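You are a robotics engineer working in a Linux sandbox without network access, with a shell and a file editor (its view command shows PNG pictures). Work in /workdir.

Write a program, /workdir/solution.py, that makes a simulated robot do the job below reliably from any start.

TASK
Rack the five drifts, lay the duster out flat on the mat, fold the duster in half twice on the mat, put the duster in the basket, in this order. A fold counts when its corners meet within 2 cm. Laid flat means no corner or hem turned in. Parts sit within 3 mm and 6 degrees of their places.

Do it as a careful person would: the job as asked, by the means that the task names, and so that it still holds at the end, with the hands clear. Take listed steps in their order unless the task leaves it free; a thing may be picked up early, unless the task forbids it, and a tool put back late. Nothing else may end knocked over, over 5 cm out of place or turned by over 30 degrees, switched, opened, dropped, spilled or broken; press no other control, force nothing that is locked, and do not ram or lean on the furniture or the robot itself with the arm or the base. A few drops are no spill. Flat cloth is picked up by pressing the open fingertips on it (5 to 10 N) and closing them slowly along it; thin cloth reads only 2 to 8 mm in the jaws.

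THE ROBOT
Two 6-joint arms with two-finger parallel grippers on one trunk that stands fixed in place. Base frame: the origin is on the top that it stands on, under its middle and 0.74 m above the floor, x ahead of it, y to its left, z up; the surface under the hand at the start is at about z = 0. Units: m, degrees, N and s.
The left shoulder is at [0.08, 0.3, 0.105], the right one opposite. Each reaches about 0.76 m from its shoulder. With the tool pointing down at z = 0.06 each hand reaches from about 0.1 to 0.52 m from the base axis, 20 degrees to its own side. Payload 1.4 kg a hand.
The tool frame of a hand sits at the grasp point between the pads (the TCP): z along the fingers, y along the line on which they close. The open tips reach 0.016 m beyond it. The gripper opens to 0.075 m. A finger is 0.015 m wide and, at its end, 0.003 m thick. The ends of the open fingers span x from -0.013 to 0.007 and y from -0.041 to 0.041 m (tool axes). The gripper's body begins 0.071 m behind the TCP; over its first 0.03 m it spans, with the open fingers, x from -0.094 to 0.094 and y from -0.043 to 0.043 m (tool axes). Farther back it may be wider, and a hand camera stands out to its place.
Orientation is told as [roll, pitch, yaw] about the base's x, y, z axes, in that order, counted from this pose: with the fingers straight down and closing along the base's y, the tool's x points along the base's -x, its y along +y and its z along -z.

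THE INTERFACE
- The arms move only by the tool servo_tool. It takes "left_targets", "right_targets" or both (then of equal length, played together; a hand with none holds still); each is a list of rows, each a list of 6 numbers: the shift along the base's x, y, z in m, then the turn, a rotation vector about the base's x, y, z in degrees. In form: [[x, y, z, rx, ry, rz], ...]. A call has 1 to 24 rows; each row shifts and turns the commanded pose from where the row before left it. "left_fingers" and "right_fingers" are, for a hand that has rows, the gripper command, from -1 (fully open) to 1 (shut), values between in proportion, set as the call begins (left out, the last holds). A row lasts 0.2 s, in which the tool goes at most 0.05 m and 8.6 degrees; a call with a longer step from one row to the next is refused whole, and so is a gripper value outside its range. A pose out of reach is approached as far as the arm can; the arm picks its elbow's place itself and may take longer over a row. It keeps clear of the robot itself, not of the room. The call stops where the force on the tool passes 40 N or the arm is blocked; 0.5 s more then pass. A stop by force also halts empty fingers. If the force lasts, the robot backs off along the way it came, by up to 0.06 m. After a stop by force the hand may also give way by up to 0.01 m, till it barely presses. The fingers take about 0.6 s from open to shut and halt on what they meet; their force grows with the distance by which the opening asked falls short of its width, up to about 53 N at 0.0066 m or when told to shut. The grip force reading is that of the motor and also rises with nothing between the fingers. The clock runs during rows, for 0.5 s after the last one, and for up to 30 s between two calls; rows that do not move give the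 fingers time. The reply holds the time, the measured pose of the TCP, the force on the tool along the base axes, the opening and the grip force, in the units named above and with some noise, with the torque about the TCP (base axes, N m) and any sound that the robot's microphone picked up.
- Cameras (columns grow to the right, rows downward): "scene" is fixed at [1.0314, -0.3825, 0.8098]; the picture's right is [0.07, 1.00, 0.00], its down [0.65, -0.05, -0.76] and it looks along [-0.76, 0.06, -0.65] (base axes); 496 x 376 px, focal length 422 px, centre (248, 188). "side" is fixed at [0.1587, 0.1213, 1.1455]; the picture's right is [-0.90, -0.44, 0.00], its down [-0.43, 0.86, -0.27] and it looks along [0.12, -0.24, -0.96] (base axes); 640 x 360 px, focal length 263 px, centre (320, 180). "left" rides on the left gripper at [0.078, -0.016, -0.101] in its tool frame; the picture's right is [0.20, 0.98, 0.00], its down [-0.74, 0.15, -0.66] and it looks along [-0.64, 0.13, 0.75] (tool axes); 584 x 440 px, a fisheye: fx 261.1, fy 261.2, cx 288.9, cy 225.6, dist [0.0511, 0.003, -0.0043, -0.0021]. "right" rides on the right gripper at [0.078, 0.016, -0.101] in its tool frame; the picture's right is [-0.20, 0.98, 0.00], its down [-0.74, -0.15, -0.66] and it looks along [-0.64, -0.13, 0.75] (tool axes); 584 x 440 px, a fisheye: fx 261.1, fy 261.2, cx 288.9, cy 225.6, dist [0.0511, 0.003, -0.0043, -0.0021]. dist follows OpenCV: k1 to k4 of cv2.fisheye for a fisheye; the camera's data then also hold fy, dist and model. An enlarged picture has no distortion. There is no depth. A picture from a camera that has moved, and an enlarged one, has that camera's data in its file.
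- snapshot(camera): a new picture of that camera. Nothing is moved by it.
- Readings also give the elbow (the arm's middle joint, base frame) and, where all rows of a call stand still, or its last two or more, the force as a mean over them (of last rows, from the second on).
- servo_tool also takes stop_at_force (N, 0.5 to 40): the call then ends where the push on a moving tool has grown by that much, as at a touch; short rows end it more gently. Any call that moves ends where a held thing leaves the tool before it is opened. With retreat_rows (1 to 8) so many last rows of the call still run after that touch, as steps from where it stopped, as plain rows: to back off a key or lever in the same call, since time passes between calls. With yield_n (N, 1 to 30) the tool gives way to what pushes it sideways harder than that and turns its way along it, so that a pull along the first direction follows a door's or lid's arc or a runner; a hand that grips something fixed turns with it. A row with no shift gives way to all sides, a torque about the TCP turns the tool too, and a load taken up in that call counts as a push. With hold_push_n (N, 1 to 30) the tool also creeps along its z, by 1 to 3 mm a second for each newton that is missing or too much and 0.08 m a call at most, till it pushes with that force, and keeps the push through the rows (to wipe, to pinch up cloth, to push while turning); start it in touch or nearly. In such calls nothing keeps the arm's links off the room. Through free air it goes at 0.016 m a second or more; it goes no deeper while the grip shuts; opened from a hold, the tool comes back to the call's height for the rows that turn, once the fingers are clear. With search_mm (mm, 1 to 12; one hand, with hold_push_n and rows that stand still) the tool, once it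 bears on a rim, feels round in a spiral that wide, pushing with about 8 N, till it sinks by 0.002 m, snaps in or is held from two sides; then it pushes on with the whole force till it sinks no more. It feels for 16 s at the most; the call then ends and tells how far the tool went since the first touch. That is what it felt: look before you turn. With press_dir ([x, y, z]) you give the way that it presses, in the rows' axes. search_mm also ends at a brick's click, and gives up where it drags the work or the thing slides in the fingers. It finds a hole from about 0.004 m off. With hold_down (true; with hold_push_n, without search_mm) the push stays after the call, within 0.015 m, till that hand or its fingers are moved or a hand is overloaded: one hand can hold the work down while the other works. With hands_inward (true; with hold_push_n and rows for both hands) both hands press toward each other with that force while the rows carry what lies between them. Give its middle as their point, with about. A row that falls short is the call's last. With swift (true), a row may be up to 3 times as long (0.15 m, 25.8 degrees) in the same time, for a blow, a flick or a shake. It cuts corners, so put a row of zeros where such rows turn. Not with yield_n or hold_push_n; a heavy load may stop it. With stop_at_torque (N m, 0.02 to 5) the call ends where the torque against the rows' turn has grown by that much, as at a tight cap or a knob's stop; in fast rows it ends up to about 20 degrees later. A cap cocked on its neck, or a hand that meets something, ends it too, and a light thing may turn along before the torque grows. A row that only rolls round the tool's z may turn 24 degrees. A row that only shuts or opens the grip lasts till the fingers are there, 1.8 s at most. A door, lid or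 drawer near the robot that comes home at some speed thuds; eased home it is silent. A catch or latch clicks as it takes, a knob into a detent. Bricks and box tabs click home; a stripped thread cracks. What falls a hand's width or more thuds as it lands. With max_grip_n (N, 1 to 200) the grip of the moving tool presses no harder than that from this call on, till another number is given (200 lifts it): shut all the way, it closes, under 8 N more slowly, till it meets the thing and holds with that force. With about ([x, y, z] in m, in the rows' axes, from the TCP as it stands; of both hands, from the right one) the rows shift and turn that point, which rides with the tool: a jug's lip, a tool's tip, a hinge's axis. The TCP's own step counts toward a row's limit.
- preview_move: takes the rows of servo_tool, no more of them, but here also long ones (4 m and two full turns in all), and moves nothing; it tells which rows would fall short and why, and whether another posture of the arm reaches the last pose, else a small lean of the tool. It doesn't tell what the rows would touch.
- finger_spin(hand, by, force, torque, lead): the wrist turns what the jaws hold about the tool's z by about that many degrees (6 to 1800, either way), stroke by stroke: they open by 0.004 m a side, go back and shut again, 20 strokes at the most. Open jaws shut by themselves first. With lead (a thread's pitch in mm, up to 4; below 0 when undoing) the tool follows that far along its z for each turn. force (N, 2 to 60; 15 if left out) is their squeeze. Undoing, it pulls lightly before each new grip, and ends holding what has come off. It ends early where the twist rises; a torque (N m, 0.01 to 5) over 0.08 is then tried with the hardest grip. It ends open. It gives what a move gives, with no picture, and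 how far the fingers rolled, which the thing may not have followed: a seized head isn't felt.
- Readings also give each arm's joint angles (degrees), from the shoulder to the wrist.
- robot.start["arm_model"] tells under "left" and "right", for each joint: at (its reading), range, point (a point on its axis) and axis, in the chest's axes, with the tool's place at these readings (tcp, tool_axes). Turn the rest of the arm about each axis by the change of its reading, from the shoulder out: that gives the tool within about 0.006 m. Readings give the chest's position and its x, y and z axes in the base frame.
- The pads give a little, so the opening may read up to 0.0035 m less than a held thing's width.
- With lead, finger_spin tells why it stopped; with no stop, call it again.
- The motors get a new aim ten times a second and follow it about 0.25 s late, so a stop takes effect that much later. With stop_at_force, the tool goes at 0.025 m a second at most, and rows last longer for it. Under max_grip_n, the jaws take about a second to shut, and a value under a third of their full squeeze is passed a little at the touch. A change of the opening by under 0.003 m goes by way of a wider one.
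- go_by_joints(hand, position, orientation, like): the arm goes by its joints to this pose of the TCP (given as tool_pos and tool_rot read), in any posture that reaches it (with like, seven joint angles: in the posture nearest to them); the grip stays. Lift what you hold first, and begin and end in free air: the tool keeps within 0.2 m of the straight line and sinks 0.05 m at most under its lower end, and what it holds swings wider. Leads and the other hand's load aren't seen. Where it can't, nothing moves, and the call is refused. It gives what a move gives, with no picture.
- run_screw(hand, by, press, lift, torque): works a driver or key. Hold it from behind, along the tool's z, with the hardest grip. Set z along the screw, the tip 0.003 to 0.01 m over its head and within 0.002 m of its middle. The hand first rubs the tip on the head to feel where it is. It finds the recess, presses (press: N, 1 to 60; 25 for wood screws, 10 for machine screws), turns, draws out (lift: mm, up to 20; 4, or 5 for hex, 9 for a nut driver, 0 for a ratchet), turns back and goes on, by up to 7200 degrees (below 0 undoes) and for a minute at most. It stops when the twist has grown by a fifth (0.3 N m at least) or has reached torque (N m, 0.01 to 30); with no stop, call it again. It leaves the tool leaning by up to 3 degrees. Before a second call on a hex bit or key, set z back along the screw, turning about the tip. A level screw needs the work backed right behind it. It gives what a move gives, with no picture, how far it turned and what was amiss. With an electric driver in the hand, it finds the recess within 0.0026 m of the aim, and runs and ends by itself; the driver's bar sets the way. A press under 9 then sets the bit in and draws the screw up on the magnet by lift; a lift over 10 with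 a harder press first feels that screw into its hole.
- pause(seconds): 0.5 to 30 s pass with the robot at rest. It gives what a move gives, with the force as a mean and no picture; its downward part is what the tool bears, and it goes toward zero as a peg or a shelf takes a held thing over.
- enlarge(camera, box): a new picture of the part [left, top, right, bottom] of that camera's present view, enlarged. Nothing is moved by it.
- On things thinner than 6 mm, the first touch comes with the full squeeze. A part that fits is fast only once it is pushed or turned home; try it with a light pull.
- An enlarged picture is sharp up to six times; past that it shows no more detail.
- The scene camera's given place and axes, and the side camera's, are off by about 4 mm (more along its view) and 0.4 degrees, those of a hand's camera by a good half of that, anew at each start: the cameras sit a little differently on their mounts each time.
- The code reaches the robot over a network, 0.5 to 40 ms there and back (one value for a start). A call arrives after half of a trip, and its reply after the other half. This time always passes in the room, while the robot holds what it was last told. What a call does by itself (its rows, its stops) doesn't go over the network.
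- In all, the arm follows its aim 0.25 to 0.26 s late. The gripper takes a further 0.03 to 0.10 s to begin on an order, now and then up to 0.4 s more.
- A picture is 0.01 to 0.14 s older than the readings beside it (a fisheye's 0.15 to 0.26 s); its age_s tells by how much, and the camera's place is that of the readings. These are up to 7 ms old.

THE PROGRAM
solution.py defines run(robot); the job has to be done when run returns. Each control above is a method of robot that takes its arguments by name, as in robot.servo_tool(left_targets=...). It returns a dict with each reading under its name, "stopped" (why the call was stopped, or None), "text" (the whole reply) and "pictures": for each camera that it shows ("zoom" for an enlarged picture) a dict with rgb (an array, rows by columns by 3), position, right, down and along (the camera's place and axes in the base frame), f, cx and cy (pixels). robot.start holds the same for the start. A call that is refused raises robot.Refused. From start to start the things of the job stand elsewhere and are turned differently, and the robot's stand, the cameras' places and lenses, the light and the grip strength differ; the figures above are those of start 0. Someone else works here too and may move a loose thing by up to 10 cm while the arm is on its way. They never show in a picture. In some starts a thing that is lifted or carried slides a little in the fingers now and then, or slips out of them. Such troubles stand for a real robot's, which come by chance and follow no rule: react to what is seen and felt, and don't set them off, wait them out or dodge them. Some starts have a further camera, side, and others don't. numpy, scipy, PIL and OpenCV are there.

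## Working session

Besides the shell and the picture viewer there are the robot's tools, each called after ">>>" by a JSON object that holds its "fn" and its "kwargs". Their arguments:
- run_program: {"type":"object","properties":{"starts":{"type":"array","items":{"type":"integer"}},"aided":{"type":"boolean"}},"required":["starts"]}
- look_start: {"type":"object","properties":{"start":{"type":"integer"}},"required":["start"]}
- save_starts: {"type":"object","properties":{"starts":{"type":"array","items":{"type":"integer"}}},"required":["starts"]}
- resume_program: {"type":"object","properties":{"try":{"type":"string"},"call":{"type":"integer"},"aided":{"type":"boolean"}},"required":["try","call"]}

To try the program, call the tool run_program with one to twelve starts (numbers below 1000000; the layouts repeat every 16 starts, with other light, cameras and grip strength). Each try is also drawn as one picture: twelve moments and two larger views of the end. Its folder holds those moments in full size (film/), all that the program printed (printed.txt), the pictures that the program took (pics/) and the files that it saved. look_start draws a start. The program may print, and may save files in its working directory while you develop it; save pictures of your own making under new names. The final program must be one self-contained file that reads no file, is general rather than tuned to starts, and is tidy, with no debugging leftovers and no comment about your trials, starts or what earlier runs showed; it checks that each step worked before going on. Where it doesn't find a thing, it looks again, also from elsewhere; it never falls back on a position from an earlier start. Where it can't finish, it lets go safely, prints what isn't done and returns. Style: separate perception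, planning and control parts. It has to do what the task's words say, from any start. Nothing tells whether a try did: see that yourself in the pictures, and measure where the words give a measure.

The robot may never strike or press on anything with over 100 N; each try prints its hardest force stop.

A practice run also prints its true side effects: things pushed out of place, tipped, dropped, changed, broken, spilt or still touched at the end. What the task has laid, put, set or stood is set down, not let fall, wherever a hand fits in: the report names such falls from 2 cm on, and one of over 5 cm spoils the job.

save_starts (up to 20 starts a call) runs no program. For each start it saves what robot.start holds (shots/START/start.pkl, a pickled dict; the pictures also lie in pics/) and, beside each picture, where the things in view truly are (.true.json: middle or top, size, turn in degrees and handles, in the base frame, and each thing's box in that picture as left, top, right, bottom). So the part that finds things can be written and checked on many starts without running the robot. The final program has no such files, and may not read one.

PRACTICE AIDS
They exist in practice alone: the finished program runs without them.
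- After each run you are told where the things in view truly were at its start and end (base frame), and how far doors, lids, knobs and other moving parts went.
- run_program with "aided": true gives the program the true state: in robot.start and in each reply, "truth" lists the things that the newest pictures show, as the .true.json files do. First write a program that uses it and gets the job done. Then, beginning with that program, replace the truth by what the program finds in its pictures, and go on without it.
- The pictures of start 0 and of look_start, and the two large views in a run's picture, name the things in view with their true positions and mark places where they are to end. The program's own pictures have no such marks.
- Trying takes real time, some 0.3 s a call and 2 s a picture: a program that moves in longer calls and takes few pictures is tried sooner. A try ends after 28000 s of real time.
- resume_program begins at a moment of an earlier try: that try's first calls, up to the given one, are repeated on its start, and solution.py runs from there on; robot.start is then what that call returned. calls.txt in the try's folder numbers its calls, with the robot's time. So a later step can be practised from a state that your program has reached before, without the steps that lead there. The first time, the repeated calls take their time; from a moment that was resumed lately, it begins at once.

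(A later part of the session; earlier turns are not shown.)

```bash
cd /workdir && cat src/10_geometry.py src/20_views.py
```

```text
"""Racks five bearing drifts, lays a duster flat, folds it twice and puts it in a basket.

The parts of this file, in order: geometry, perception, planning, control and the job itself.
Lengths are in metres and angles in degrees; places are in the robot's base frame.
"""
import copy
import itertools
import re
from dataclasses import dataclass
from typing import NamedTuple

import cv2
import numpy as np
from scipy import ndimage
from scipy.optimize import least_squares
from scipy.spatial.transform import Rotation

# ======================================================================================
# Geometry
# ======================================================================================

LEFT, RIGHT = HANDS = ("left", "right")
OTHER = {LEFT: RIGHT, RIGHT: LEFT}
UP = np.array([0.0, 0.0, 1.0])
FINGERS_DOWN = np.diag([-1.0, 1.0, -1.0])

FOOT = {LEFT: np.array([0.06, 0.3]), RIGHT: np.array([0.06, -0.3])}
MIRROR = {LEFT: -1.0, RIGHT: 1.0}
SHOULDER_OUT, SHOULDER_UP = 0.02, 0.105
UPPER_ARM, FOREARM, WRIST_LINK = 0.264, 0.2523, 0.074
FOREARM_CRANK = np.radians(13.77)
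WRIST_IN_TOOL = np.array([-0.044, 0.0, -0.1663])
JOINT_LOW = np.array([-148.0, -88.0, 33.0, -88.0, 2.0, -118.0])
JOINT_HIGH = np.array([173.0, 118.0, 175.0, 88.0, 178.0, 118.0])
JAW_SPAN = 0.075
TIP = np.array([-0.002, 0.0, 0.016])


def unit(v):
    v = np.asarray(v, float)
    return v / np.maximum(np.linalg.norm(v, axis=-1, keepdims=True), 1e-12)


def length(v):
    return np.linalg.norm(v, axis=-1)


def dot(a, b):
    return np.sum(a * b, axis=-1)


def column(values):
    return np.asarray(values, float)[..., None]


def at_height(xy, z):
    """The point or points xy, put at height z."""
    xy = np.asarray(xy, float)
    return np.stack(np.broadcast_arrays(xy[..., 0], xy[..., 1], z), axis=-1)


def bearing(v):
    return np.degrees(np.arctan2(np.asarray(v)[..., 1], np.asarray(v)[..., 0]))


def heading(angle):
    return np.stack([np.cos(np.radians(angle)), np.sin(np.radians(angle))], axis=-1)


def across(v):
    """The level vector or vectors v, turned a quarter turn to the left."""
    return np.stack([-v[..., 1], v[..., 0]], axis=-1)


def wrap(angle, period=360.0):
    return (angle + period / 2) % period - period / 2


def turn(rotvec):
    """The rotation matrix for a rotation vector, or for each of many."""
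    rotvec = np.asarray(rotvec, float)
    return Rotation.from_rotvec(rotvec.reshape(-1, 3), degrees=True).as_matrix().reshape(rotvec.shape + (3,))


def turn_between(start, end):
    return Rotation.from_matrix(end @ np.swapaxes(start, -1, -2)).as_rotvec(degrees=True)


def leaning(lean, towards):
    """The turn that swings downward fingers by `lean` towards the bearing `towards`."""
    return turn(column(lean) * at_height(-across(heading(towards)), 0.0))


def attitude(yaw, lean=0.0):
    """Tool axes with a level closing line, the fingers leaning towards the bearing `yaw`."""
    return leaning(lean, yaw) @ turn(column(yaw) * UP) @ FINGERS_DOWN


def arm_bearing(hand, point):
    return bearing(np.asarray(point)[..., :2] - FOOT[hand])


class Pose(NamedTuple):
    """A tool's place and its axes as columns; both may be stacks of many."""
    position: np.ndarray
    axes: np.ndarray

    @classmethod
    def placing(cls, local, point, axes):
        """The pose with these axes that puts the point `local` of the tool at `point`."""
        return cls(point - axes @ local, axes)

    @classmethod
    def stacked(cls, poses):
        return cls(*map(np.array, zip(*poses)))

    def item(self, index):
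        return Pose(self.position[index], self.axes[index])

    def at(self, local):
        return self.position + self.axes @ local

    def to_local(self, points):
        return (points - self.position) @ self.axes

    def moved(self, shift):
        return Pose(self.position + shift, self.axes)

    def changed(self, step):
        """The pose after a step: a shift, then a rotation vector."""
        return Pose(self.position + step[..., :3], turn(step[..., 3:]) @ self.axes)

    def step_to(self, other):
        return np.concatenate([other.position - self.position, turn_between(self.axes, other.axes)], axis=-1)


@dataclass
class Frame:
    """A place and a turn on the table."""
    centre: np.ndarray
    yaw: float

    def to_base(self, local):
        local = np.asarray(local, float)
        axis = heading(self.yaw)
        return self.centre + local[..., :1] * axis + local[..., 1:2] * across(axis)

    def to_local(self, points):
        axis = heading(self.yaw)
        return (np.asarray(points)[..., :2] - self.centre) @ np.stack([axis, across(axis)], axis=1)

    def corners(self, size):
        """The corners of a rectangle of this size, anticlockwise."""
        return self.to_base(np.array([[-1, -1], [1, -1], [1, 1], [-1, 1]]) * np.asarray(size) / 2)


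def joint_angles(hand, pose):
    """The six joint angles for a tool pose; the elbow is straight where the arm is too short."""
    wrist, fingers = pose.at(WRIST_IN_TOOL), pose.axes[..., 2]
    out = at_height(unit(wrist[..., :2] - FOOT[hand]), 0.0)
    pitch = np.arctan2(dot(fingers, out), fingers[..., 2]) % (2 * np.pi)
    side = np.arcsin(np.clip(dot(fingers[..., :2], across(out)), -1, 1))
    r = length(wrist[..., :2] - FOOT[hand]) - SHOULDER_OUT - WRIST_LINK * np.sin(pitch)
    h = wrist[..., 2] - SHOULDER_UP - WRIST_LINK * np.cos(pitch)
    bend = np.arccos(np.clip((r * r + h * h - UPPER_ARM ** 2 - FOREARM ** 2) / (2 * UPPER_ARM * FOREARM), -1, 1))
    shoulder = np.arctan2(r, h) - np.arctan2(FOREARM * np.sin(bend), UPPER_ARM + FOREARM * np.cos(bend))
    elbow = bend + FOREARM_CRANK
    unrolled = column(np.cos(pitch)) * out - column(np.sin(pitch)) * UP
    roll = np.arctan2(-dot(unrolled, pose.axes[..., 1]), dot(unrolled, pose.axes[..., 0]))
    sign = MIRROR[hand]
    angles = (sign * np.radians(bearing(out)), shoulder, elbow, pitch - shoulder - elbow,
              np.pi / 2 - sign * side, sign * roll)
    return np.degrees(np.stack(angles, axis=-1))


def arm_shape(hand, angles):
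    """For six joint angles: the shoulder, the elbow and two points of the wrist, and the tool's pose."""
    sign = MIRROR[hand]
    out = at_height(heading(sign * np.asarray(angles)[..., 0]), 0.0)
    _, shoulder, elbow, nod, side, roll = column(np.moveaxis(np.radians(angles), -1, 0))
    pitch, side = shoulder + elbow + nod, sign * (np.pi / 2 - side)
    points = [at_height(FOOT[hand], SHOULDER_UP) + SHOULDER_OUT * out]
    for link, slope in ((UPPER_ARM, shoulder), (FOREARM, shoulder + elbow - FOREARM_CRANK), (WRIST_LINK, pitch)):
        points.append(points[-1] + link * (np.sin(slope) * out + np.cos(slope) * UP))
    z = np.cos(side) * unit(points[3] - points[2]) + np.sin(side) * at_height(across(out), 0.0)
    unrolled = np.cos(pitch) * out - np.sin(pitch) * UP
    x = np.cos(roll) * unrolled + np.sin(sign * roll) * np.cross(z, unrolled)
    return points, Pose.placing(WRIST_IN_TOOL, points[3], np.stack([x, np.cross(z, x), z], axis=-1))


def tool_pose(hand, angles):
    return arm_shape(hand, angles)[1]


def jacobian(hand, angles):
    """The tool's step for a degree of each joint, as columns."""
    return 100 * tool_pose(hand, angles).step_to(tool_pose(hand, angles + 0.01 * np.eye(6))).T


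def joint_room(hand, pose):
    """How far the joint nearest to its end is from it; below zero for a pose out of reach."""
    angles = joint_angles(hand, pose)
    return np.minimum(angles - JOINT_LOW, JOINT_HIGH - angles).min(axis=-1)


HAND_BALLS = np.array([[0.09, 0.0, -0.116, 0.042], [0.03, 0.0, -0.145, 0.02], [-0.044, 0.0, -0.14, 0.04],
                       *([x, y, -0.085, 0.032] for x in (-0.074, -0.02) for y in (-0.03, 0.03)),
                       [-0.03, 0.0, -0.035, 0.03], [0.0, 0.0, 0.0, 0.02]])
ARM_RADIUS, FOOT_RADIUS = 0.037, 0.052
TRUNK_BALLS = np.array([[0.0, 0.0, 0.02, 0.055], *([0.0, 0.0, z, 0.035] for z in np.arange(0.08, 0.6, 0.05))])


def balls_of(hand, pose):
    """Balls (x, y, z, radius) that cover the foot with the upper arm, the forearm with the wrist, and the hand."""
    points = arm_shape(hand, joint_angles(hand, pose))[0]
    points = [np.broadcast_to(at_height(FOOT[hand], 0.02), points[0].shape)] + points
    links = [np.linspace(a, b, count, axis=-2) for a, b, count in zip(points, points[1:], (3, 8, 6, 2))]
    upper, lower = (np.insert(np.concatenate(links[i:i + 2], axis=-2), 3, ARM_RADIUS, axis=-1) for i in (0, 2))
    upper[..., :4, 3] = FOOT_RADIUS
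    gripper = np.stack([np.insert(pose.at(ball[:3]), 3, ball[3], axis=-1) for ball in HAND_BALLS], axis=-2)
    return upper, lower, gripper


def gap_between(balls, others):
    a, b = balls[..., :, None, :], others[..., None, :, :]
    return (length(a[..., :3] - b[..., :3]) - a[..., 3] - b[..., 3]).min(axis=(-1, -2))


def gap_to_body(hand, pose):
    """The room between a hand and its own upper arm, or between the arm and the trunk."""
    upper, lower, gripper = balls_of(hand, pose)
    return np.minimum(gap_between(upper, gripper), gap_between(np.concatenate([lower, gripper], axis=-2), TRUNK_BALLS))


def gap_between_arms(poses):
    return gap_between(*(np.concatenate(balls_of(hand, poses[hand]), axis=-2) for hand in HANDS))

# ======================================================================================
# Perception: pictures
# ======================================================================================


def box_points(xs, ys, zs):
    return np.array(list(itertools.product(xs, ys, zs)), float)


TRUNK_PARTS = [box_points((-0.05, 0.05), (-0.05, 0.05), (0.0, 0.06)), box_points((-0.02, 0.02), (-0.02, 0.02), (0.0, 1.0))]


def hand_parts(opening):
    """Corner points of the gripper's convex parts, in tool axes."""
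    finger = np.vstack([box_points((-0.008, 0.004), (0.0, 0.003), (0.017,)),
                        box_points((-0.085, 0.012), (0.0, 0.025), (-0.064,))]) + [0, opening / 2, 0]
    return [finger, finger * [1, -1, 1],
            box_points((-0.094, 0.002), (-0.066, 0.066), (-0.066, -0.1)),
            box_points((-0.078, -0.01), (-0.034, 0.034), (-0.1, -0.2))]


def camera_parts(hand):
    """Corner points of a hand's camera and of its stalk, in tool axes."""
    box = box_points((0.07, 0.108), (-0.004, 0.04), (-0.132, -0.094))
    stalk = np.vstack([box_points((-0.01,), (-0.01, 0.01), (-0.16, -0.145)), box_points((0.09,), (0.005, 0.025), (-0.14, -0.125))])
    return [corners * [1, MIRROR[hand], 1] for corners in (box, stalk)]


def points_within(corners, count=5):
    """Points on all the lines between the corners of a convex body."""
    first, second = np.triu_indices(len(corners), 1)
    return np.unique(np.linspace(corners[first], corners[second], count).reshape(-1, 3).round(4), axis=0)


@dataclass
class Chart:
    """A grid of square cells on the table: rows grow with x, columns with y."""
    low: np.ndarray
    high: np.ndarray
    cell: float

    @classmethod
    def around(cls, centre, reach, cell):
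        """A square chart with a cell right at its centre."""
        reach = cell * np.ceil(reach / cell)
        return cls(centre - reach, centre + reach + cell / 2, cell)

    def places(self):
        xs, ys = (np.arange(self.low[i], self.high[i], self.cell) for i in (0, 1))
        return np.stack(np.meshgrid(xs, ys, indexing="ij"), axis=-1)

    def place(self, pixels):
        return self.low + np.asarray(pixels, float)[..., ::-1] * self.cell

    def pixel(self, places):
        return ((np.asarray(places)[..., :2] - self.low) / self.cell)[..., ::-1]


def read_at(image, pixels):
    """The values of an image at pixels [..., (column, row)]; zero outside it."""
    shape = pixels.shape[:-1]
    grid = np.ascontiguousarray(pixels, np.float32).reshape(shape[0] if shape else 1, -1, 2)
    return cv2.remap(image.astype(np.float32), grid, None, cv2.INTER_LINEAR).reshape(shape + image.shape[2:])


def mean_over(image, window):
    """At each cell, the mean of the image over the window put there."""
    return cv2.filter2D(image.astype(np.float32), -1, window / window.sum(), borderType=cv2.BORDER_CONSTANT)


class View:
    """A picture with its camera's geometry."""

    def __init__(self, picture):
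        self.rgb = np.asarray(picture["rgb"], np.float32)
        self.position = np.array(picture["position"], float)
        axes = np.stack([picture["right"], picture["down"], picture["along"]], axis=1)
        self.axes = Rotation.from_matrix(axes).as_matrix()
        self.focal = np.array([picture["f"], picture.get("fy", picture["f"])])
        self.centre = np.array([picture["cx"], picture["cy"]]) - 0.5
        self.fisheye = picture.get("model") == "fisheye"
        self.clear = np.ones(self.rgb.shape[:2], np.uint8)
        self.off_axis = np.linspace(0.0, 1.5, 1501)
        if self.fisheye:
            self.radii = self.off_axis * np.polyval([*picture["dist"][::-1], 1.0], self.off_axis ** 2)
            rows, columns = np.indices(self.clear.shape)
            self.clear[np.hypot(columns - self.centre[0], rows - self.centre[1]) > 1.1 * self.focal[0]] = 0
        else:
            self.radii = np.tan(self.off_axis)

    def project(self, points):
        local = (np.asarray(points) - self.position) @ self.axes
        radius = np.interp(np.arctan2(length(local[..., :2]), local[..., 2]), self.off_axis, self.radii)
        return self.centre + self.focal * unit(local[..., :2]) * np.asarray(radius)[..., None]

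    def rays(self, pixels):
        flat = (np.asarray(pixels, float) - self.centre) / self.focal
        angle = np.asarray(np.interp(length(flat), self.radii, self.off_axis))[..., None]
        return np.concatenate([unit(flat) * np.sin(angle), np.cos(angle)], axis=-1) @ self.axes.T

    def on_level(self, pixels, z):
        """Where the rays through these pixels meet the level z."""
        return meet_level(self.position, self.rays(pixels), z)

    def look_up(self, points):
        """The colours at these points, and whether the picture shows them."""
        pixels = self.project(points)
        return read_at(self.rgb, pixels), read_at(self.clear, pixels) > 0.99

    def hide(self, parts, margin=4):
        """Marks what these convex bodies, each given by its corner points, cover in the picture."""
        for points in map(points_within, parts):
            points = points[unit(points - self.position) @ self.axes[:, 2] > 0.1]
            if len(points) > 2:
                hull = cv2.convexHull(self.project(points).round().astype(np.int32))
                cv2.fillConvexPoly(self.clear, hull, 0)
                cv2.polylines(self.clear, [hull], True, 0, 2 * margin)

    def camera_after(self, step, pivot):
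        """The camera's place and axes after a step that turns about `pivot`."""
        rotation = turn(step[3:])
        return pivot + step[:3] + rotation @ (self.position - pivot), rotation @ self.axes


def meet_level(origin, rays, z):
    return origin[:2] + rays[..., :2] * ((z - origin[2]) / np.minimum(rays[..., 2:], -1e-3))


def greenness(rgb):
    return (rgb[..., 1] - rgb[..., 0]) / (rgb[..., 1] + rgb[..., 0] + 8.0)


def yellowness(rgb):
    return (rgb[..., 0] - rgb[..., 2]) / (rgb[..., 0] + rgb[..., 2] + 8.0)


def arm_parts(hand, pose, opening, with_camera=True):
    """Corner points of convex bodies that cover an arm with its hand, in the base frame."""
    angles = joint_angles(hand, pose)
    joints = [at_height(FOOT[hand], 0.035)] + arm_shape(hand, angles)[0]
    cube = ARM_RADIUS * box_points((-1, 1), (-1, 1), (-1, 1)) @ turn(MIRROR[hand] * angles[0] * UP).T
    carried = hand_parts(opening) + (camera_parts(hand) if with_camera else [])
    return ([pose.position + corners @ pose.axes.T for corners in carried]
            + [np.vstack([a + cube, b + cube]) for a, b in zip(joints, joints[1:])])


def peak_offsets(scores, offsets):
    """For each row of scores, the offset of its peak (between samples) and the peak's height."""
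    best = np.clip(scores.argmax(axis=1), 1, scores.shape[1] - 2)
    before, top, after = (scores[np.arange(len(scores)), best + i] for i in (-1, 0, 1))
    between = np.clip(0.5 * (after - before) / np.maximum(2 * top - before - after, 1e-9), -1, 1)
    return offsets[best] + between * (offsets[1] - offsets[0]), top
```

```bash
cd /workdir && cat src/30_mat.py src/45_duster.py
```

```text
# ======================================================================================
# Perception: the mat and the rack, to whose edges all pictures are tied
# ======================================================================================

MAT_TOP = 0.003
DRIFT_WIDTHS = np.array([0.016, 0.019, 0.022, 0.026, 0.03])
FINE_SEARCH = 0.004
TABLE_COLOUR = np.array([96.0, 138.0, 108.0])


def is_table(rgb):
    return greenness(rgb) > 0.1


def is_grey(rgb):
    return (np.abs(greenness(rgb)) < 0.07) & (np.abs(yellowness(rgb)) < 0.16)


def is_wood(rgb):
    return (greenness(rgb) < -0.05) & (yellowness(rgb) > 0.18)


class Slab:
    """A flat rectangular thing that is fixed on the table. Each kind has its size, top and colour."""

    def __init__(self, frame):
        self.frame = frame

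    def beyond(self, points):
        """How far these points lie outside; below zero for points on the slab."""
        return (np.abs(self.frame.to_local(points)) - self.size / 2).max(axis=-1)

    def edge_marks(self, view, search):
        """Finds the edge within `search` of where it is expected: pixels, points on it, outward normals."""
        points, normals = rectangle_rim(self.frame, self.size)
        points = at_height(points, np.where(dot(view.position[:2] - points, normals) > 0, 0.0, self.top))
        offsets = np.arange(-search - 0.004, search + 0.004, 0.0005)
        outward = at_height(normals, 0.0)
        rgb, shown = view.look_up(points[:, None] + column(offsets) * outward[:, None])
        fits = np.roll(self.has_colour(rgb) & shown, 8, axis=1) & np.roll(is_table(rgb) & shown, -8, axis=1)
        fits[:, :8] = fits[:, -8:] = False
        rise = ndimage.gaussian_filter1d(rgb[..., 1] - rgb[..., 0], 2.0, axis=1, order=1)
        offset, strength = peak_offsets(np.where(fits, rise, 0.0), offsets)
        good = strength > 0.6
        return view.project(points + column(offset) * outward)[good], points[good], normals[good]

    def fit_to(self, view, search):
        """Moves the frame onto the edges that the picture shows. Returns how many marks then agree."""
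        for reach in (search, search / 2, FINE_SEARCH, FINE_SEARCH):
            pixels, points, normals = self.edge_marks(view, reach)
            if len(pixels) < 10:
                return 0
            gaps = edge_gaps(view.position, view.rays(pixels), points, normals)
            slopes = np.column_stack([normals, dot(across(points[:, :2] - self.frame.centre), normals), np.ones(len(gaps))])
            fit = least_squares(lambda x: np.append(slopes @ x - gaps, x[3]), np.zeros(4), loss="soft_l1", f_scale=reach / 8)
            self.frame = Frame(self.frame.centre + fit.x[:2], self.frame.yaw + np.degrees(fit.x[2]))
        return np.sum(np.abs(fit.fun) < self.size.max() / 150)


class Mat(Slab):
    size, top, period = np.array([0.42, 0.45]), MAT_TOP, 180
    has_colour = staticmethod(is_grey)


class Rack(Slab):
    """A wooden plate with a tube for each drift."""
    size, top, period = np.array([0.136, 0.156]), 0.0078, 360
    has_colour = staticmethod(is_wood)
    SOCKETS = np.array([[0.012, -0.048], [0.012, 0.0], [0.012, 0.048], [-0.04, -0.028], [-0.04, 0.028]])
    BORES = DRIFT_WIDTHS / 2 + 0.0003
    BORE_TOP, LIP, WALL = 0.024, 0.026, 0.005

    def __init__(self, frame):
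        super().__init__(frame)
        self.filled = np.zeros(len(self.SOCKETS), bool)

    def socket(self, index):
        return self.frame.to_base(self.SOCKETS[index])

    def edge_marks(self, view, search):
        marks = super().edge_marks(view, search)
        if search > FINE_SEARCH or self.filled.all():
            return marks
        return tuple(map(np.concatenate, zip(marks, self.bore_marks(view))))

    def bore_marks(self, view):
        """Marks like those of the edge, where the dark bores of the empty tubes meet their bright lips."""
        empty = np.repeat(np.flatnonzero(~self.filled), 20)
        normals = heading(18.0 * np.arange(len(empty)))
        points = at_height(self.socket(empty) + column(self.BORES[empty]) * normals, self.BORE_TOP)
        offsets, outward = np.arange(-0.004, 0.004, 0.0002), at_height(normals, 0.0)
        rgb, shown = view.look_up(points[:, None] + column(offsets) * outward[:, None])
        rise = ndimage.gaussian_filter1d(np.log(rgb[..., 0] + 5.0), 2.5, axis=1, order=1)
        offset, strength = peak_offsets(rise * is_wood(rgb), offsets)
        sight = view.position - points
        good = (strength > 0.03) & shown.all(axis=1) & (dot(sight, outward) < 0.8 * sight[:, 2])
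        return view.project(points + column(offset) * outward)[good], points[good], normals[good]


def rectangle_rim(frame, size, count=24):
    """Points along a rectangle's sides, and the outward normals there."""
    corners = frame.corners(size)
    sides = np.roll(corners, -1, axis=0) - corners
    share = column(np.linspace(0.04, 0.96, count))
    return (corners[:, None] + share * sides[:, None]).reshape(-1, 2), np.repeat(-across(unit(sides)), count, axis=0)


def edge_gaps(origin, rays, points, normals):
    """How far outside the edges through `points` these rays pass."""
    return dot(meet_level(origin, rays, points[:, 2:]) - points[:, :2], normals)


def rough_frame(view, slab, chart):
    """Where within the chart this picture shows a rectangle like the slab on the table, or None."""
    rgb, shown = view.look_up(at_height(chart.places(), slab.top))
    evidence = (slab.has_colour(rgb) & shown).astype(np.float32) - (is_table(rgb) & shown)
    window = Chart.around(np.zeros(2), length(slab.size) / 2 + 6 * chart.cell, chart.cell).places()
    candidates = []
    for yaw in range(-90, 90, 5):
        beyond = type(slab)(Frame(np.zeros(2), yaw)).beyond(window) / chart.cell
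        inner, outer = np.abs(beyond + 2.4) < 2.4, np.abs(beyond - 2.4) < 2.4
        _, top, _, pixel = cv2.minMaxLoc(mean_over(evidence, inner) - mean_over(evidence, outer))
        candidates.append((top, Frame(chart.place(pixel), float(yaw))))
    top, frame = max(candidates, key=lambda candidate: candidate[0])
    return frame if top > 0.7 else None


def find_slab(kind, view, chart):
    """The slab of this kind as the picture shows it within the chart, or None."""
    frame = rough_frame(view, kind(None), chart)
    if frame is None:
        return None
    slabs = [kind(Frame(frame.centre, wrap(frame.yaw + quarter, kind.period))) for quarter in range(0, kind.period, 90)]
    support = [slab.fit_to(view, 5 * chart.cell) for slab in slabs]
    return slabs[np.argmax(support)] if max(support) >= 20 else None


def tie(view, slab, pivot, guess, spread):
    """Corrects a view's pose by the edges of a slab.

    The correction is a step about `pivot`, expected to be `guess` with the covariance `spread`.
    Returns the step found and its covariance.
    """
    as_read = copy.copy(view)
    root = np.linalg.cholesky(spread)
    x, doubt = np.zeros(6), np.eye(6)
    rounds = ((0.045, 5.0), (0.014, 2.0), (FINE_SEARCH, 1.0))
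    for search, scale in rounds[0 if np.diag(spread)[3:].max() > 1.0 else 1:]:
        view.position, view.axes = as_read.camera_after(guess + root @ x, pivot)
        pixels, points, normals = slab.edge_marks(view, search)
        if len(pixels) < 8:
            x, doubt = np.zeros(6), np.eye(6)
            break
        rays = view.rays(pixels) @ view.axes
        along, outward = (view.project(points + at_height(0.001 * way, 0.0)) - view.project(points)
                          for way in (across(normals), normals))
        weight = 2000 * np.minimum(np.abs(dot(outward, across(unit(along)))), 1.0)

        def misfit(x):
            position, axes = as_read.camera_after(guess + root @ x, pivot)
            gaps = weight * edge_gaps(position, rays @ axes.T, points, normals)
            return np.append(np.sign(gaps) * scale * np.sqrt(np.log1p((gaps / scale) ** 2)), x)

        fit = least_squares(misfit, x, method="lm", max_nfev=150)
        x, doubt = fit.x, np.linalg.inv(0.25 * fit.jac.T @ fit.jac + 0.75 * np.eye(6))
    view.position, view.axes = as_read.camera_after(guess + root @ x, pivot)
    return guess + root @ x, root @ doubt @ root.T


class ArmError:
    """A Kalman filter for the difference between an arm's readings and its true pose.

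    Its values: the play of each joint, the offset of each joint, the sag of three joints,
    the shift of the foot, and the shift and turn of the hand's camera on its mount.
    """
    DOUBT = np.array([0.25, 0.25, 0.25, 0.3, 0.4, 0.3] + [1.0, 1.3, 1.3, 3.0, 3.0, 3.0] + [3.0, 3.0, 1.0]
                     + [0.01] * 3 + [0.002] * 3 + [0.25] * 3)

    def __init__(self, hand):
        self.hand = hand
        self.values = np.zeros(len(self.DOUBT))
        self.spread = np.diag(self.DOUBT ** 2)

    def effects(self, read):
        """The step of the tool's camera for a unit of each value, as columns."""
        angles = joint_angles(self.hand, read)
        joints = jacobian(self.hand, angles)
        points = np.array(arm_shape(self.hand, angles)[0])
        load, shoulder, elbow = length(np.array([(points[3] + read.position) / 2, *points[:2]])[:, :2] - FOOT[self.hand])
        sag = joints[:, 1:4] * [load - shoulder, load - elbow, np.sin(np.radians(angles[1:4].sum()))]
        return np.hstack([joints, joints, sag, np.eye(6, 3), np.kron(np.eye(2), read.axes)])

    def of_tool(self, read):
        """The step from a tool pose as it is read to the true one."""
        return self.effects(read)[:, :-6] @ self.values[:-6]

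    def forget_play(self, travel):
        """Accounts for the joints having moved by `travel`."""
        kept = np.append(np.exp(-travel / 4.0), np.ones(len(self.DOUBT) - 6))
        self.values *= kept
        self.spread = np.outer(kept, kept) * self.spread + np.diag((1 - kept ** 2) * self.DOUBT ** 2)

    def loosen(self):
        """Accounts for the pictures being tied to another slab from now on."""
        self.spread = self.spread + np.diag((0.4 * self.DOUBT) ** 2)

    def learn(self, view, read, slab):
        """Corrects a view of the hand's camera, and learns from the correction."""
        effects = self.effects(read)
        guess, spread = effects @ self.values, effects @ self.spread @ effects.T
        if slab is None:
            view.position, view.axes = view.camera_after(guess, read.position)
            return
        step, left_over = tie(view, slab, read.position, guess, spread)
        gain = self.spread @ effects.T @ np.linalg.inv(spread)
        self.values = self.values + gain @ (step - guess)
        self.spread = self.spread - gain @ (spread - left_over) @ gain.T


# ======================================================================================
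# Perception: the duster
# ======================================================================================

DUSTER_SIDE = 0.305
CLOTH_LEVEL = MAT_TOP + 0.002
TIP_RADIUS = 0.035


def is_duster(rgb):
    return (yellowness(rgb) > 0.27) & (greenness(rgb) < 0.02)


def duster_mask(views, places, z, witnesses=1):
    """Where at level z enough views show the duster, and none shows the mat or the table."""
    seen = bare = 0
    for view in views:
        rgb, shown = view.look_up(at_height(places, z))
        seen, bare = seen + (shown & is_duster(rgb)), bare + (shown & ~is_duster(rgb) & (rgb[..., 0] < 150))
    return (seen >= witnesses) & (bare == 0)


class Tip(NamedTuple):
    """A point where the outline sticks out. Cloth covers a quarter of a disc round a right-angled one."""
    point: np.ndarray
    inward: np.ndarray
    cover: float
    rim_index: int


class Outline:
    """The duster as seen from above."""

    def __init__(self, chart, mask):
        self.chart, self.mask = chart, mask
        self.cells = chart.places()[mask]
        self.middle = self.cells.mean(axis=0)
        self.area = len(self.cells) * (chart.cell / DUSTER_SIDE) ** 2
        pixels = max(cv2.findContours(mask.astype(np.uint8), cv2.RETR_EXTERNAL, cv2.CHAIN_APPROX_NONE)[0], key=len)[:, 0]
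        self.rim = chart.place(pixels)
        disc = length(Chart.around(np.zeros(2), TIP_RADIUS, chart.cell).places()) < TIP_RADIUS
        cover = read_at(mean_over(mask, disc), pixels) + np.linspace(0, 1e-5, len(pixels))
        sharpest = (cover == ndimage.minimum_filter1d(cover, int(0.07 / chart.cell), mode="wrap")) & (cover < 0.46)
        self.tips = [Tip(self.rim[i], self.inward_at(self.rim[i]), cover[i], i) for i in np.flatnonzero(sharpest)]

    def inward_at(self, point):
        return unit(self.cells[length(self.cells - point) < 1.3 * TIP_RADIUS].mean(axis=0) - point)

    def rim_between(self, first, second):
        """The shorter stretch of the rim from one tip to another."""
        steps = int(wrap(second.rim_index - first.rim_index, len(self.rim)))
        return self.rim.take(first.rim_index + np.sign(steps) * np.arange(abs(steps) + 1), axis=0, mode="wrap")

    def bend_between(self, first, second):
        """How far the rim strays from the straight line between two tips."""
        return np.abs((self.rim_between(first, second) - first.point) @ across(unit(second.point - first.point))).max()

    def still_lies_at(self, point, view):
        """Whether a later view shows the duster round this point as it lay."""
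        near = length(self.chart.places() - point) < 0.06
        rgb, shown = view.look_up(at_height(self.chart.places()[near], CLOTH_LEVEL))
        then, now = self.mask[near][shown], is_duster(rgb)[shown]
        return np.sum(then & ~now) <= 0.35 * then.sum() and np.sum(now & ~then) <= 0.6 * np.sum(~then)


def find_duster(views, mat, rack):
    """The duster's outline in these views, or None."""
    chart = Chart(mat.frame.centre - [0.27, 0.36], mat.frame.centre + [0.3, 0.36], 0.0015)
    places = chart.places()
    mask = duster_mask(views, places, CLOTH_LEVEL)
    for z in (0.012, 0.02):
        mask |= duster_mask(views, places, z, witnesses=3)
    mask &= rack.beyond(places) > 0.012
    mask = ndimage.binary_opening(ndimage.binary_fill_holes(ndimage.binary_closing(mask, iterations=2)))
    labels, count = ndimage.label(mask)
    sizes = np.bincount(labels[mask], minlength=1)
    return Outline(chart, labels == sizes.argmax()) if sizes.max() * chart.cell ** 2 > 0.004 else None


def lies_flat(outline, mat):
    """Whether the outline is a full square with sharp corners, all of it on the mat."""
    corners = [tip for tip in outline.tips if tip.cover < 0.33]
    if len(corners) != 4 or mat.beyond(outline.rim).max() > 0:
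        return False
    points = np.array([tip.point for tip in corners])
    return (length(points - np.roll(points, 1, axis=0)).min() > 0.285 and length(points[:2] - points[2:]).min() > 0.405
            and max(map(outline.bend_between, corners, corners[1:] + corners[:1])) < 0.015)
```

```bash
cd /workdir && cat src/60_paths.py src/64_cloth_plans.py
```

```text
# ======================================================================================
# Planning: paths
# ======================================================================================

JOINT_SPARE = 7.0
BODY_SPARE, ARM_SPARE, AXIS_SPARE = 0.028, 0.038, 0.07
SWING_POSES = 12


def hardship(hand, poses):
    """Zero for poses that the arm takes with room to spare; grows with what is missing."""
    return (np.maximum(JOINT_SPARE - joint_room(hand, poses), 0.0)
            + 400 * np.maximum(BODY_SPARE - gap_to_body(hand, poses), 0.0)
            + 200 * np.maximum(AXIS_SPARE - length(poses.at(WRIST_IN_TOOL)[..., :2] - FOOT[hand]), 0.0))


def crowding(poses):
    """Zero where the two arms, at these poses, have room between them; grows with what is missing."""
    return 400 * np.maximum(ARM_SPARE - gap_between_arms(poses), 0.0)


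def shifted(poses, shift):
    return {hand: pose.moved(shift) for hand, pose in poses.items()}


def holding_pose(hand, tip, axes):
    """The pose that puts the fingertips at `tip`, as near to the given axes as the arm can take it."""
    lean, towards, twist = box_points(range(0, 90, 6), range(0, 360, 30), range(-90, 91, 15)).T
    options = Pose.placing(TIP, tip, leaning(lean, towards + arm_bearing(hand, tip)) @ turn(column(twist) * UP) @ axes)
    return options.item(np.argmin(30 * hardship(hand, options) + lean + 0.7 * np.abs(twist)))


def within_reach(hand, pose, spare=JOINT_SPARE - 1):
    """The pose with the fingers leant away from the shoulder, no more than the arm needs to get there."""
    options = Pose.placing(TIP, pose.at(TIP), leaning(np.arange(100.0), arm_bearing(hand, pose.position)) @ pose.axes)
    return options.item(np.argmax(np.minimum(joint_room(hand, options), spare) - 0.02 * np.arange(100)))


def straight(hand, *poses, count=8):
    """Poses along the straight lines from the first pose through the others."""
    return [within_reach(hand, start.changed(share * start.step_to(end)))
            for start, end in zip(poses, poses[1:]) for share in np.arange(1, count + 1) / count]


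def steered(paths, resting):
    """The paths with the tools turned about their fingertips, smoothly and no more than is needed for room.

    A hand without a path stays at its pose in `resting`.
    """
    stacks = {hand: Pose.stacked(path) for hand, path in paths.items()}
    count = len(next(iter(paths.values())))

    def turned(x):
        return {hand: Pose.placing(TIP, stack.at(TIP), turn(turns) @ stack.axes)
                for (hand, stack), turns in zip(stacks.items(), x.reshape(count, -1, 3).swapaxes(0, 1))}

    def misfit(x):
        poses, turns = {**resting, **turned(x)}, x.reshape(count, -1)
        lacks = np.stack([crowding(poses), *(hardship(hand, poses[hand]) for hand in paths)], axis=1)
        return np.hstack([15 * lacks, 0.5 * turns, 2 * np.diff(turns, axis=0, prepend=0)]).ravel()

    x = np.zeros(3 * count * len(paths))
    if misfit(x).max() > 10:
        links = np.kron(np.eye(count) + np.eye(count, k=-1), np.ones((1 + 7 * len(paths), 3 * len(paths))))
        x = least_squares(misfit, x, jac_sparsity=links, x_scale=20.0, ftol=1e-3, max_nfev=25).x
    return {hand: [stack.item(i) for i in range(count)] for hand, stack in turned(x).items()}


def swing(hand, start, end, other):
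    """Poses along a curve of the joints from start to end that keeps clear of the body and the other arm.

    `other` is the pose of the other hand. The fingertips stay as high as at the lower end.
    """
    first, last = joint_angles(hand, start), joint_angles(hand, end)
    floor = min(start.at(TIP)[2], end.at(TIP)[2]) - 0.005
    share = column(np.linspace(0, 1, SWING_POSES + 1)[1:-1])
    bows = np.random.default_rng(0).normal(size=(200, 1, 6)) * np.linspace(0, 50, 200)[:, None, None]
    for tried in (bows[:1], bows):
        courses = first + share * (last - first) + 4 * share * (1 - share) * tried
        poses = tool_pose(hand, np.clip(courses, JOINT_LOW + JOINT_SPARE, JOINT_HIGH - JOINT_SPARE))
        room = np.min([gap_to_body(hand, poses) - BODY_SPARE, poses.at(TIP)[..., 2] - floor,
                       gap_between_arms({hand: poses, OTHER[hand]: other}) - ARM_SPARE], axis=0)
        missing = np.maximum(-room, 0.0).sum(axis=1)
        if missing[0] < 0.005:
            break
    best = np.argmin(3000 * missing + length(tried[:, 0]))
    return [poses.item((best, i)) for i in range(len(share))] + [end]


def swings(starts, goals):
    """Moves, each a path for one hand or both, that take the hands from `starts` to `goals` without meeting."""
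    plans = []
    for order in itertools.permutations(goals):
        poses, paths, room = dict(starts), {}, ARM_SPARE
        for hand in order:
            paths[hand] = swing(hand, starts[hand], goals[hand], poses[OTHER[hand]])
            room = min(room, gap_between_arms({**poses, hand: Pose.stacked(paths[hand])}).min())
            poses[hand] = goals[hand]
        if len(paths) == 1 or gap_between_arms({hand: Pose.stacked(paths[hand]) for hand in HANDS}).min() > ARM_SPARE:
            return [paths]
        plans.append((room, [{hand: paths[hand]} for hand in order]))
    return max(plans, key=lambda plan: plan[0])[1]


def timed(courses, speed):
    """For each hand's course of joint angles, the angles after each row of a move that starts and ends gently."""
    def resampled(course, shares):
        return np.stack([np.interp(shares, np.linspace(0, 1, len(course)), joint) for joint in course.T], axis=1)

    shares = np.linspace(0, 1, 200)
    times = []
    for hand, course in courses.items():
        angles = resampled(course, shares)
        steps = tool_pose(hand, angles[:-1]).step_to(tool_pose(hand, angles[1:]))
        times += [length(steps[:, :3]) / speed, length(steps[:, 3:]) / 40.0, np.abs(np.diff(angles, axis=0)).max(axis=1) / 60.0]
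    clock = np.append(0.0, np.cumsum(np.max(times, axis=0) + 1e-6))
    for count in itertools.count(2):
        pace = np.minimum(np.minimum(np.arange(1, count + 1) / 2, np.arange(count, 0, -1) ** 1.5 / 8), 1.0)
        if 0.2 * pace.sum() >= clock[-1]:
            moments = np.interp(np.cumsum(pace) / pace.sum() * clock[-1], clock, shares)
            return {hand: resampled(course, moments) for hand, course in courses.items()}


# ======================================================================================
# Planning: how to hold and lay the duster
# ======================================================================================

LOOKOUT = {RIGHT: [-47, -40, 112, 79, 74, 105], LEFT: [43, 0, 70, 65, 57, 58]}
STROKE_YAW = {RIGHT: 0.0, LEFT: -90.0}
RELEASE_HEIGHT = 0.012


def lookout(hand, mat):
    """A pose from which the hand's camera overlooks the mat."""
    aside = mat.frame.centre[1] - FOOT[RIGHT][1] + 0.02 if hand == LEFT else 0.0
    return tool_pose(hand, LOOKOUT[hand]).moved(np.array([0.0, aside, 0.0]))


def work_line(mat):
    """The y of the line on the mat about which both hands can lay the duster."""
    return max(mat.frame.centre[1] - 0.06, FOOT[RIGHT][1] + 0.02)


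class Grip(NamedTuple):
    """How a hand pinches the cloth at a tip of its outline."""
    tip: Tip
    pose: Pose
    opening: float
    cost: float

    @property
    def yaw(self):
        return bearing(self.pose.axes[:, 1]) - 90

    @property
    def spot(self):
        return self.pose.at(TIP)[:2]


def grip_at(hand, tip, other, aim=None):
    """The best pinch at a tip: where the arm can, the jaws close across it.

    `other` is the other hand's pose; `aim` is the yaw that suits the move to come.
    """
    roll, lean, _ = box_points(range(-115, 116, 10), range(-20, 41, 5), (0,)).T
    yaw = arm_bearing(hand, tip.point) + roll
    askew = np.abs(wrap(yaw - bearing(tip.inward), 180)) / 90
    spots = tip.point + column(0.022 + 0.009 * askew) * tip.inward
    options = Pose.placing(TIP, at_height(spots, CLOTH_LEVEL + 0.0001 * np.abs(lean)), attitude(yaw, lean))
    cost = (30 * (hardship(hand, options) + hardship(hand, options.moved(0.03 * UP)) + crowding({hand: options, OTHER[hand]: other}))
            + 70 * askew + 0.7 * np.abs(lean) + 0.1 * np.abs(roll) + (0 if aim is None else 0.3 * np.abs(wrap(yaw - aim))))
    best = cost.argmin()
    return Grip(tip, options.item(best), 0.055 + 0.017 * askew[best], cost[best])


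def grips_at(tips, mat, aims):
    """The best pinches of both hands at once, each at its tip."""
    pairs = []
    for first, second in (HANDS, HANDS[::-1]):
        grip = grip_at(first, tips[first], lookout(second, mat).moved(UP), aims[first])
        pairs.append({first: grip, second: grip_at(second, tips[second], grip.pose, aims[second])})
    return min(pairs, key=cost_of)


def cost_of(grips):
    return sum(grip.cost for grip in grips.values())


def holding_at(hand, xy, z, yaw):
    return holding_pose(hand, at_height(xy, z), attitude(yaw))


class Move(NamedTuple):
    """A way to move the duster: pinches, then stretches of stations, each a pose for every hand that holds."""
    kind: str
    grips: dict
    stretches: list


def drawing_out(tip, mat):
    """The move that hangs the duster from one tip and trails it across the mat, which draws out the opposite corner."""
    start, end = mat.frame.centre + [0.18, -0.33], mat.frame.centre + [0.01, 0.17]
    yaw = max(bearing(start - end), arm_bearing(RIGHT, end) - 100)
    grip = grip_at(RIGHT, tip, lookout(LEFT, mat), bearing(tip.inward))
    above = (grip.spot + mat.frame.centre + [0.18, -0.1]) / 2
    up = [(above, 0.25, yaw + wrap(grip.yaw - yaw) / 2), (start + [0.0, 0.1], 0.42, yaw), (start, 0.45, yaw)]
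    down = [(start + share * (end - start), z, yaw) for share, z in ((0.08, 0.37), (0.45, 0.16), (0.85, 0.04), (1.0, RELEASE_HEIGHT))]
    return Move("tip", {RIGHT: grip}, [[{RIGHT: holding_at(RIGHT, *station)} for station in way] for way in (up, down)])


def laying(kind, grips, span, course):
    """The move that hangs the duster between both hands and trails it onto the mat.

    The point midway between the hands rises to the first point of `course` and then follows it.
    """
    apart = grips[LEFT].spot - grips[RIGHT].spot
    swivel, middle = wrap(90 - bearing(apart)), (grips[LEFT].spot + grips[RIGHT].spot) / 2

    def station(centre, z, share=1.0):
        half = heading(90 - (1 - share) * swivel) * min(span, length(apart) + share * (span - length(apart))) / 2
        return {hand: holding_at(hand, centre - MIRROR[hand] * half, z, grip.yaw + share * swivel) for hand, grip in grips.items()}

    top, *rest = np.array(course)
    up = [station(middle + share * (top[:2] - middle), rise * top[2], share) for share, rise in ((0.2, 0.45), (0.6, 0.85), (1.0, 1.0))]
    return Move(kind, grips, [up, [station(point[:2], point[2]) for point in rest]])


def grips_for_laying(left, right, mat):
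    swivel = wrap(90 - bearing(left.point - right.point))
    return grips_at({LEFT: left, RIGHT: right}, mat, {LEFT: -60 - swivel, RIGHT: -30 - swivel})


def laying_by_diagonal(outline, mat):
    """The move that lays the duster as a triangle, held by two opposite corners, or None."""
    options = [grips_for_laying(left, right, mat) for left, right in itertools.permutations(outline.tips, 2)
               if length(left.point - right.point) > 0.365 and max(left.cover, right.cover) < 0.36]
    grips = min(options, key=cost_of, default=None)
    if grips is None or cost_of(grips) > 300:
        return None
    x, y = mat.frame.centre[0], work_line(mat)
    course = [(x + ahead, y, z) for ahead, z in ((0.23, 0.245), (0.2, 0.2), (0.12, 0.15), (0.0, 0.05), (-0.05, RELEASE_HEIGHT))]
    return laying("diagonal", grips, min(length(grips[LEFT].spot - grips[RIGHT].spot) + 0.015, 0.385), course)


def laying_by_edge(outline, mat):
    """The move that lays the duster open, held by two corners with a straight edge between them, or None."""
    options = []
    for left, right in itertools.permutations(outline.tips, 2):
        bend = outline.bend_between(left, right)
        if 0.255 < length(left.point - right.point) < 0.33 and max(left.cover, right.cover) < 0.34 and bend < 0.025:
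            grips = grips_for_laying(left, right, mat)
            options.append((cost_of(grips) + 4000 * bend + 2000 * abs(length(left.point - right.point) - DUSTER_SIDE), grips))
    _, grips = min(options, key=lambda option: option[0], default=(0, None))
    if grips is None or cost_of(grips) > 300:
        return None
    x, y = mat.frame.centre[0], work_line(mat)
    course = [(x + ahead, y + 0.1 * ahead, z) for ahead, z in ((-0.01, 0.32), (0.01, 0.295), (0.14, 0.225), (0.28, 0.07), (0.32, 0.015))]
    return laying("edge", grips, min(length(grips[LEFT].spot - grips[RIGHT].spot) + 0.003, 0.272), course)


def pressing(spots):
    """The poses in which these hands press their shut fingertips on the cloth, each at its spot."""
    return {hand: holding_at(hand, spot, CLOTH_LEVEL, STROKE_YAW[hand]) for hand, spot in spots.items()}


def flat_place(mat):
    """Where the duster is to lie flat."""
    return Frame(np.array([mat.frame.centre[0] + (mat.size[0] - DUSTER_SIDE) / 2 - 0.004, work_line(mat) + 0.015]), 0.0)


def tip_to_draw(outline, last_held, random):
    """The tip that is most likely a corner; the one held last is passed over."""
    def doubt(tip):
        return (tip.cover - 0.5 * length(tip.point - outline.middle) + 0.02 * random.normal()
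                + 0.3 * (length(tip.point - last_held) < 0.08) + 5 * max(0.16 - length(tip.point - FOOT[RIGHT]), 0.0))

    return min(outline.tips, key=doubt)
```

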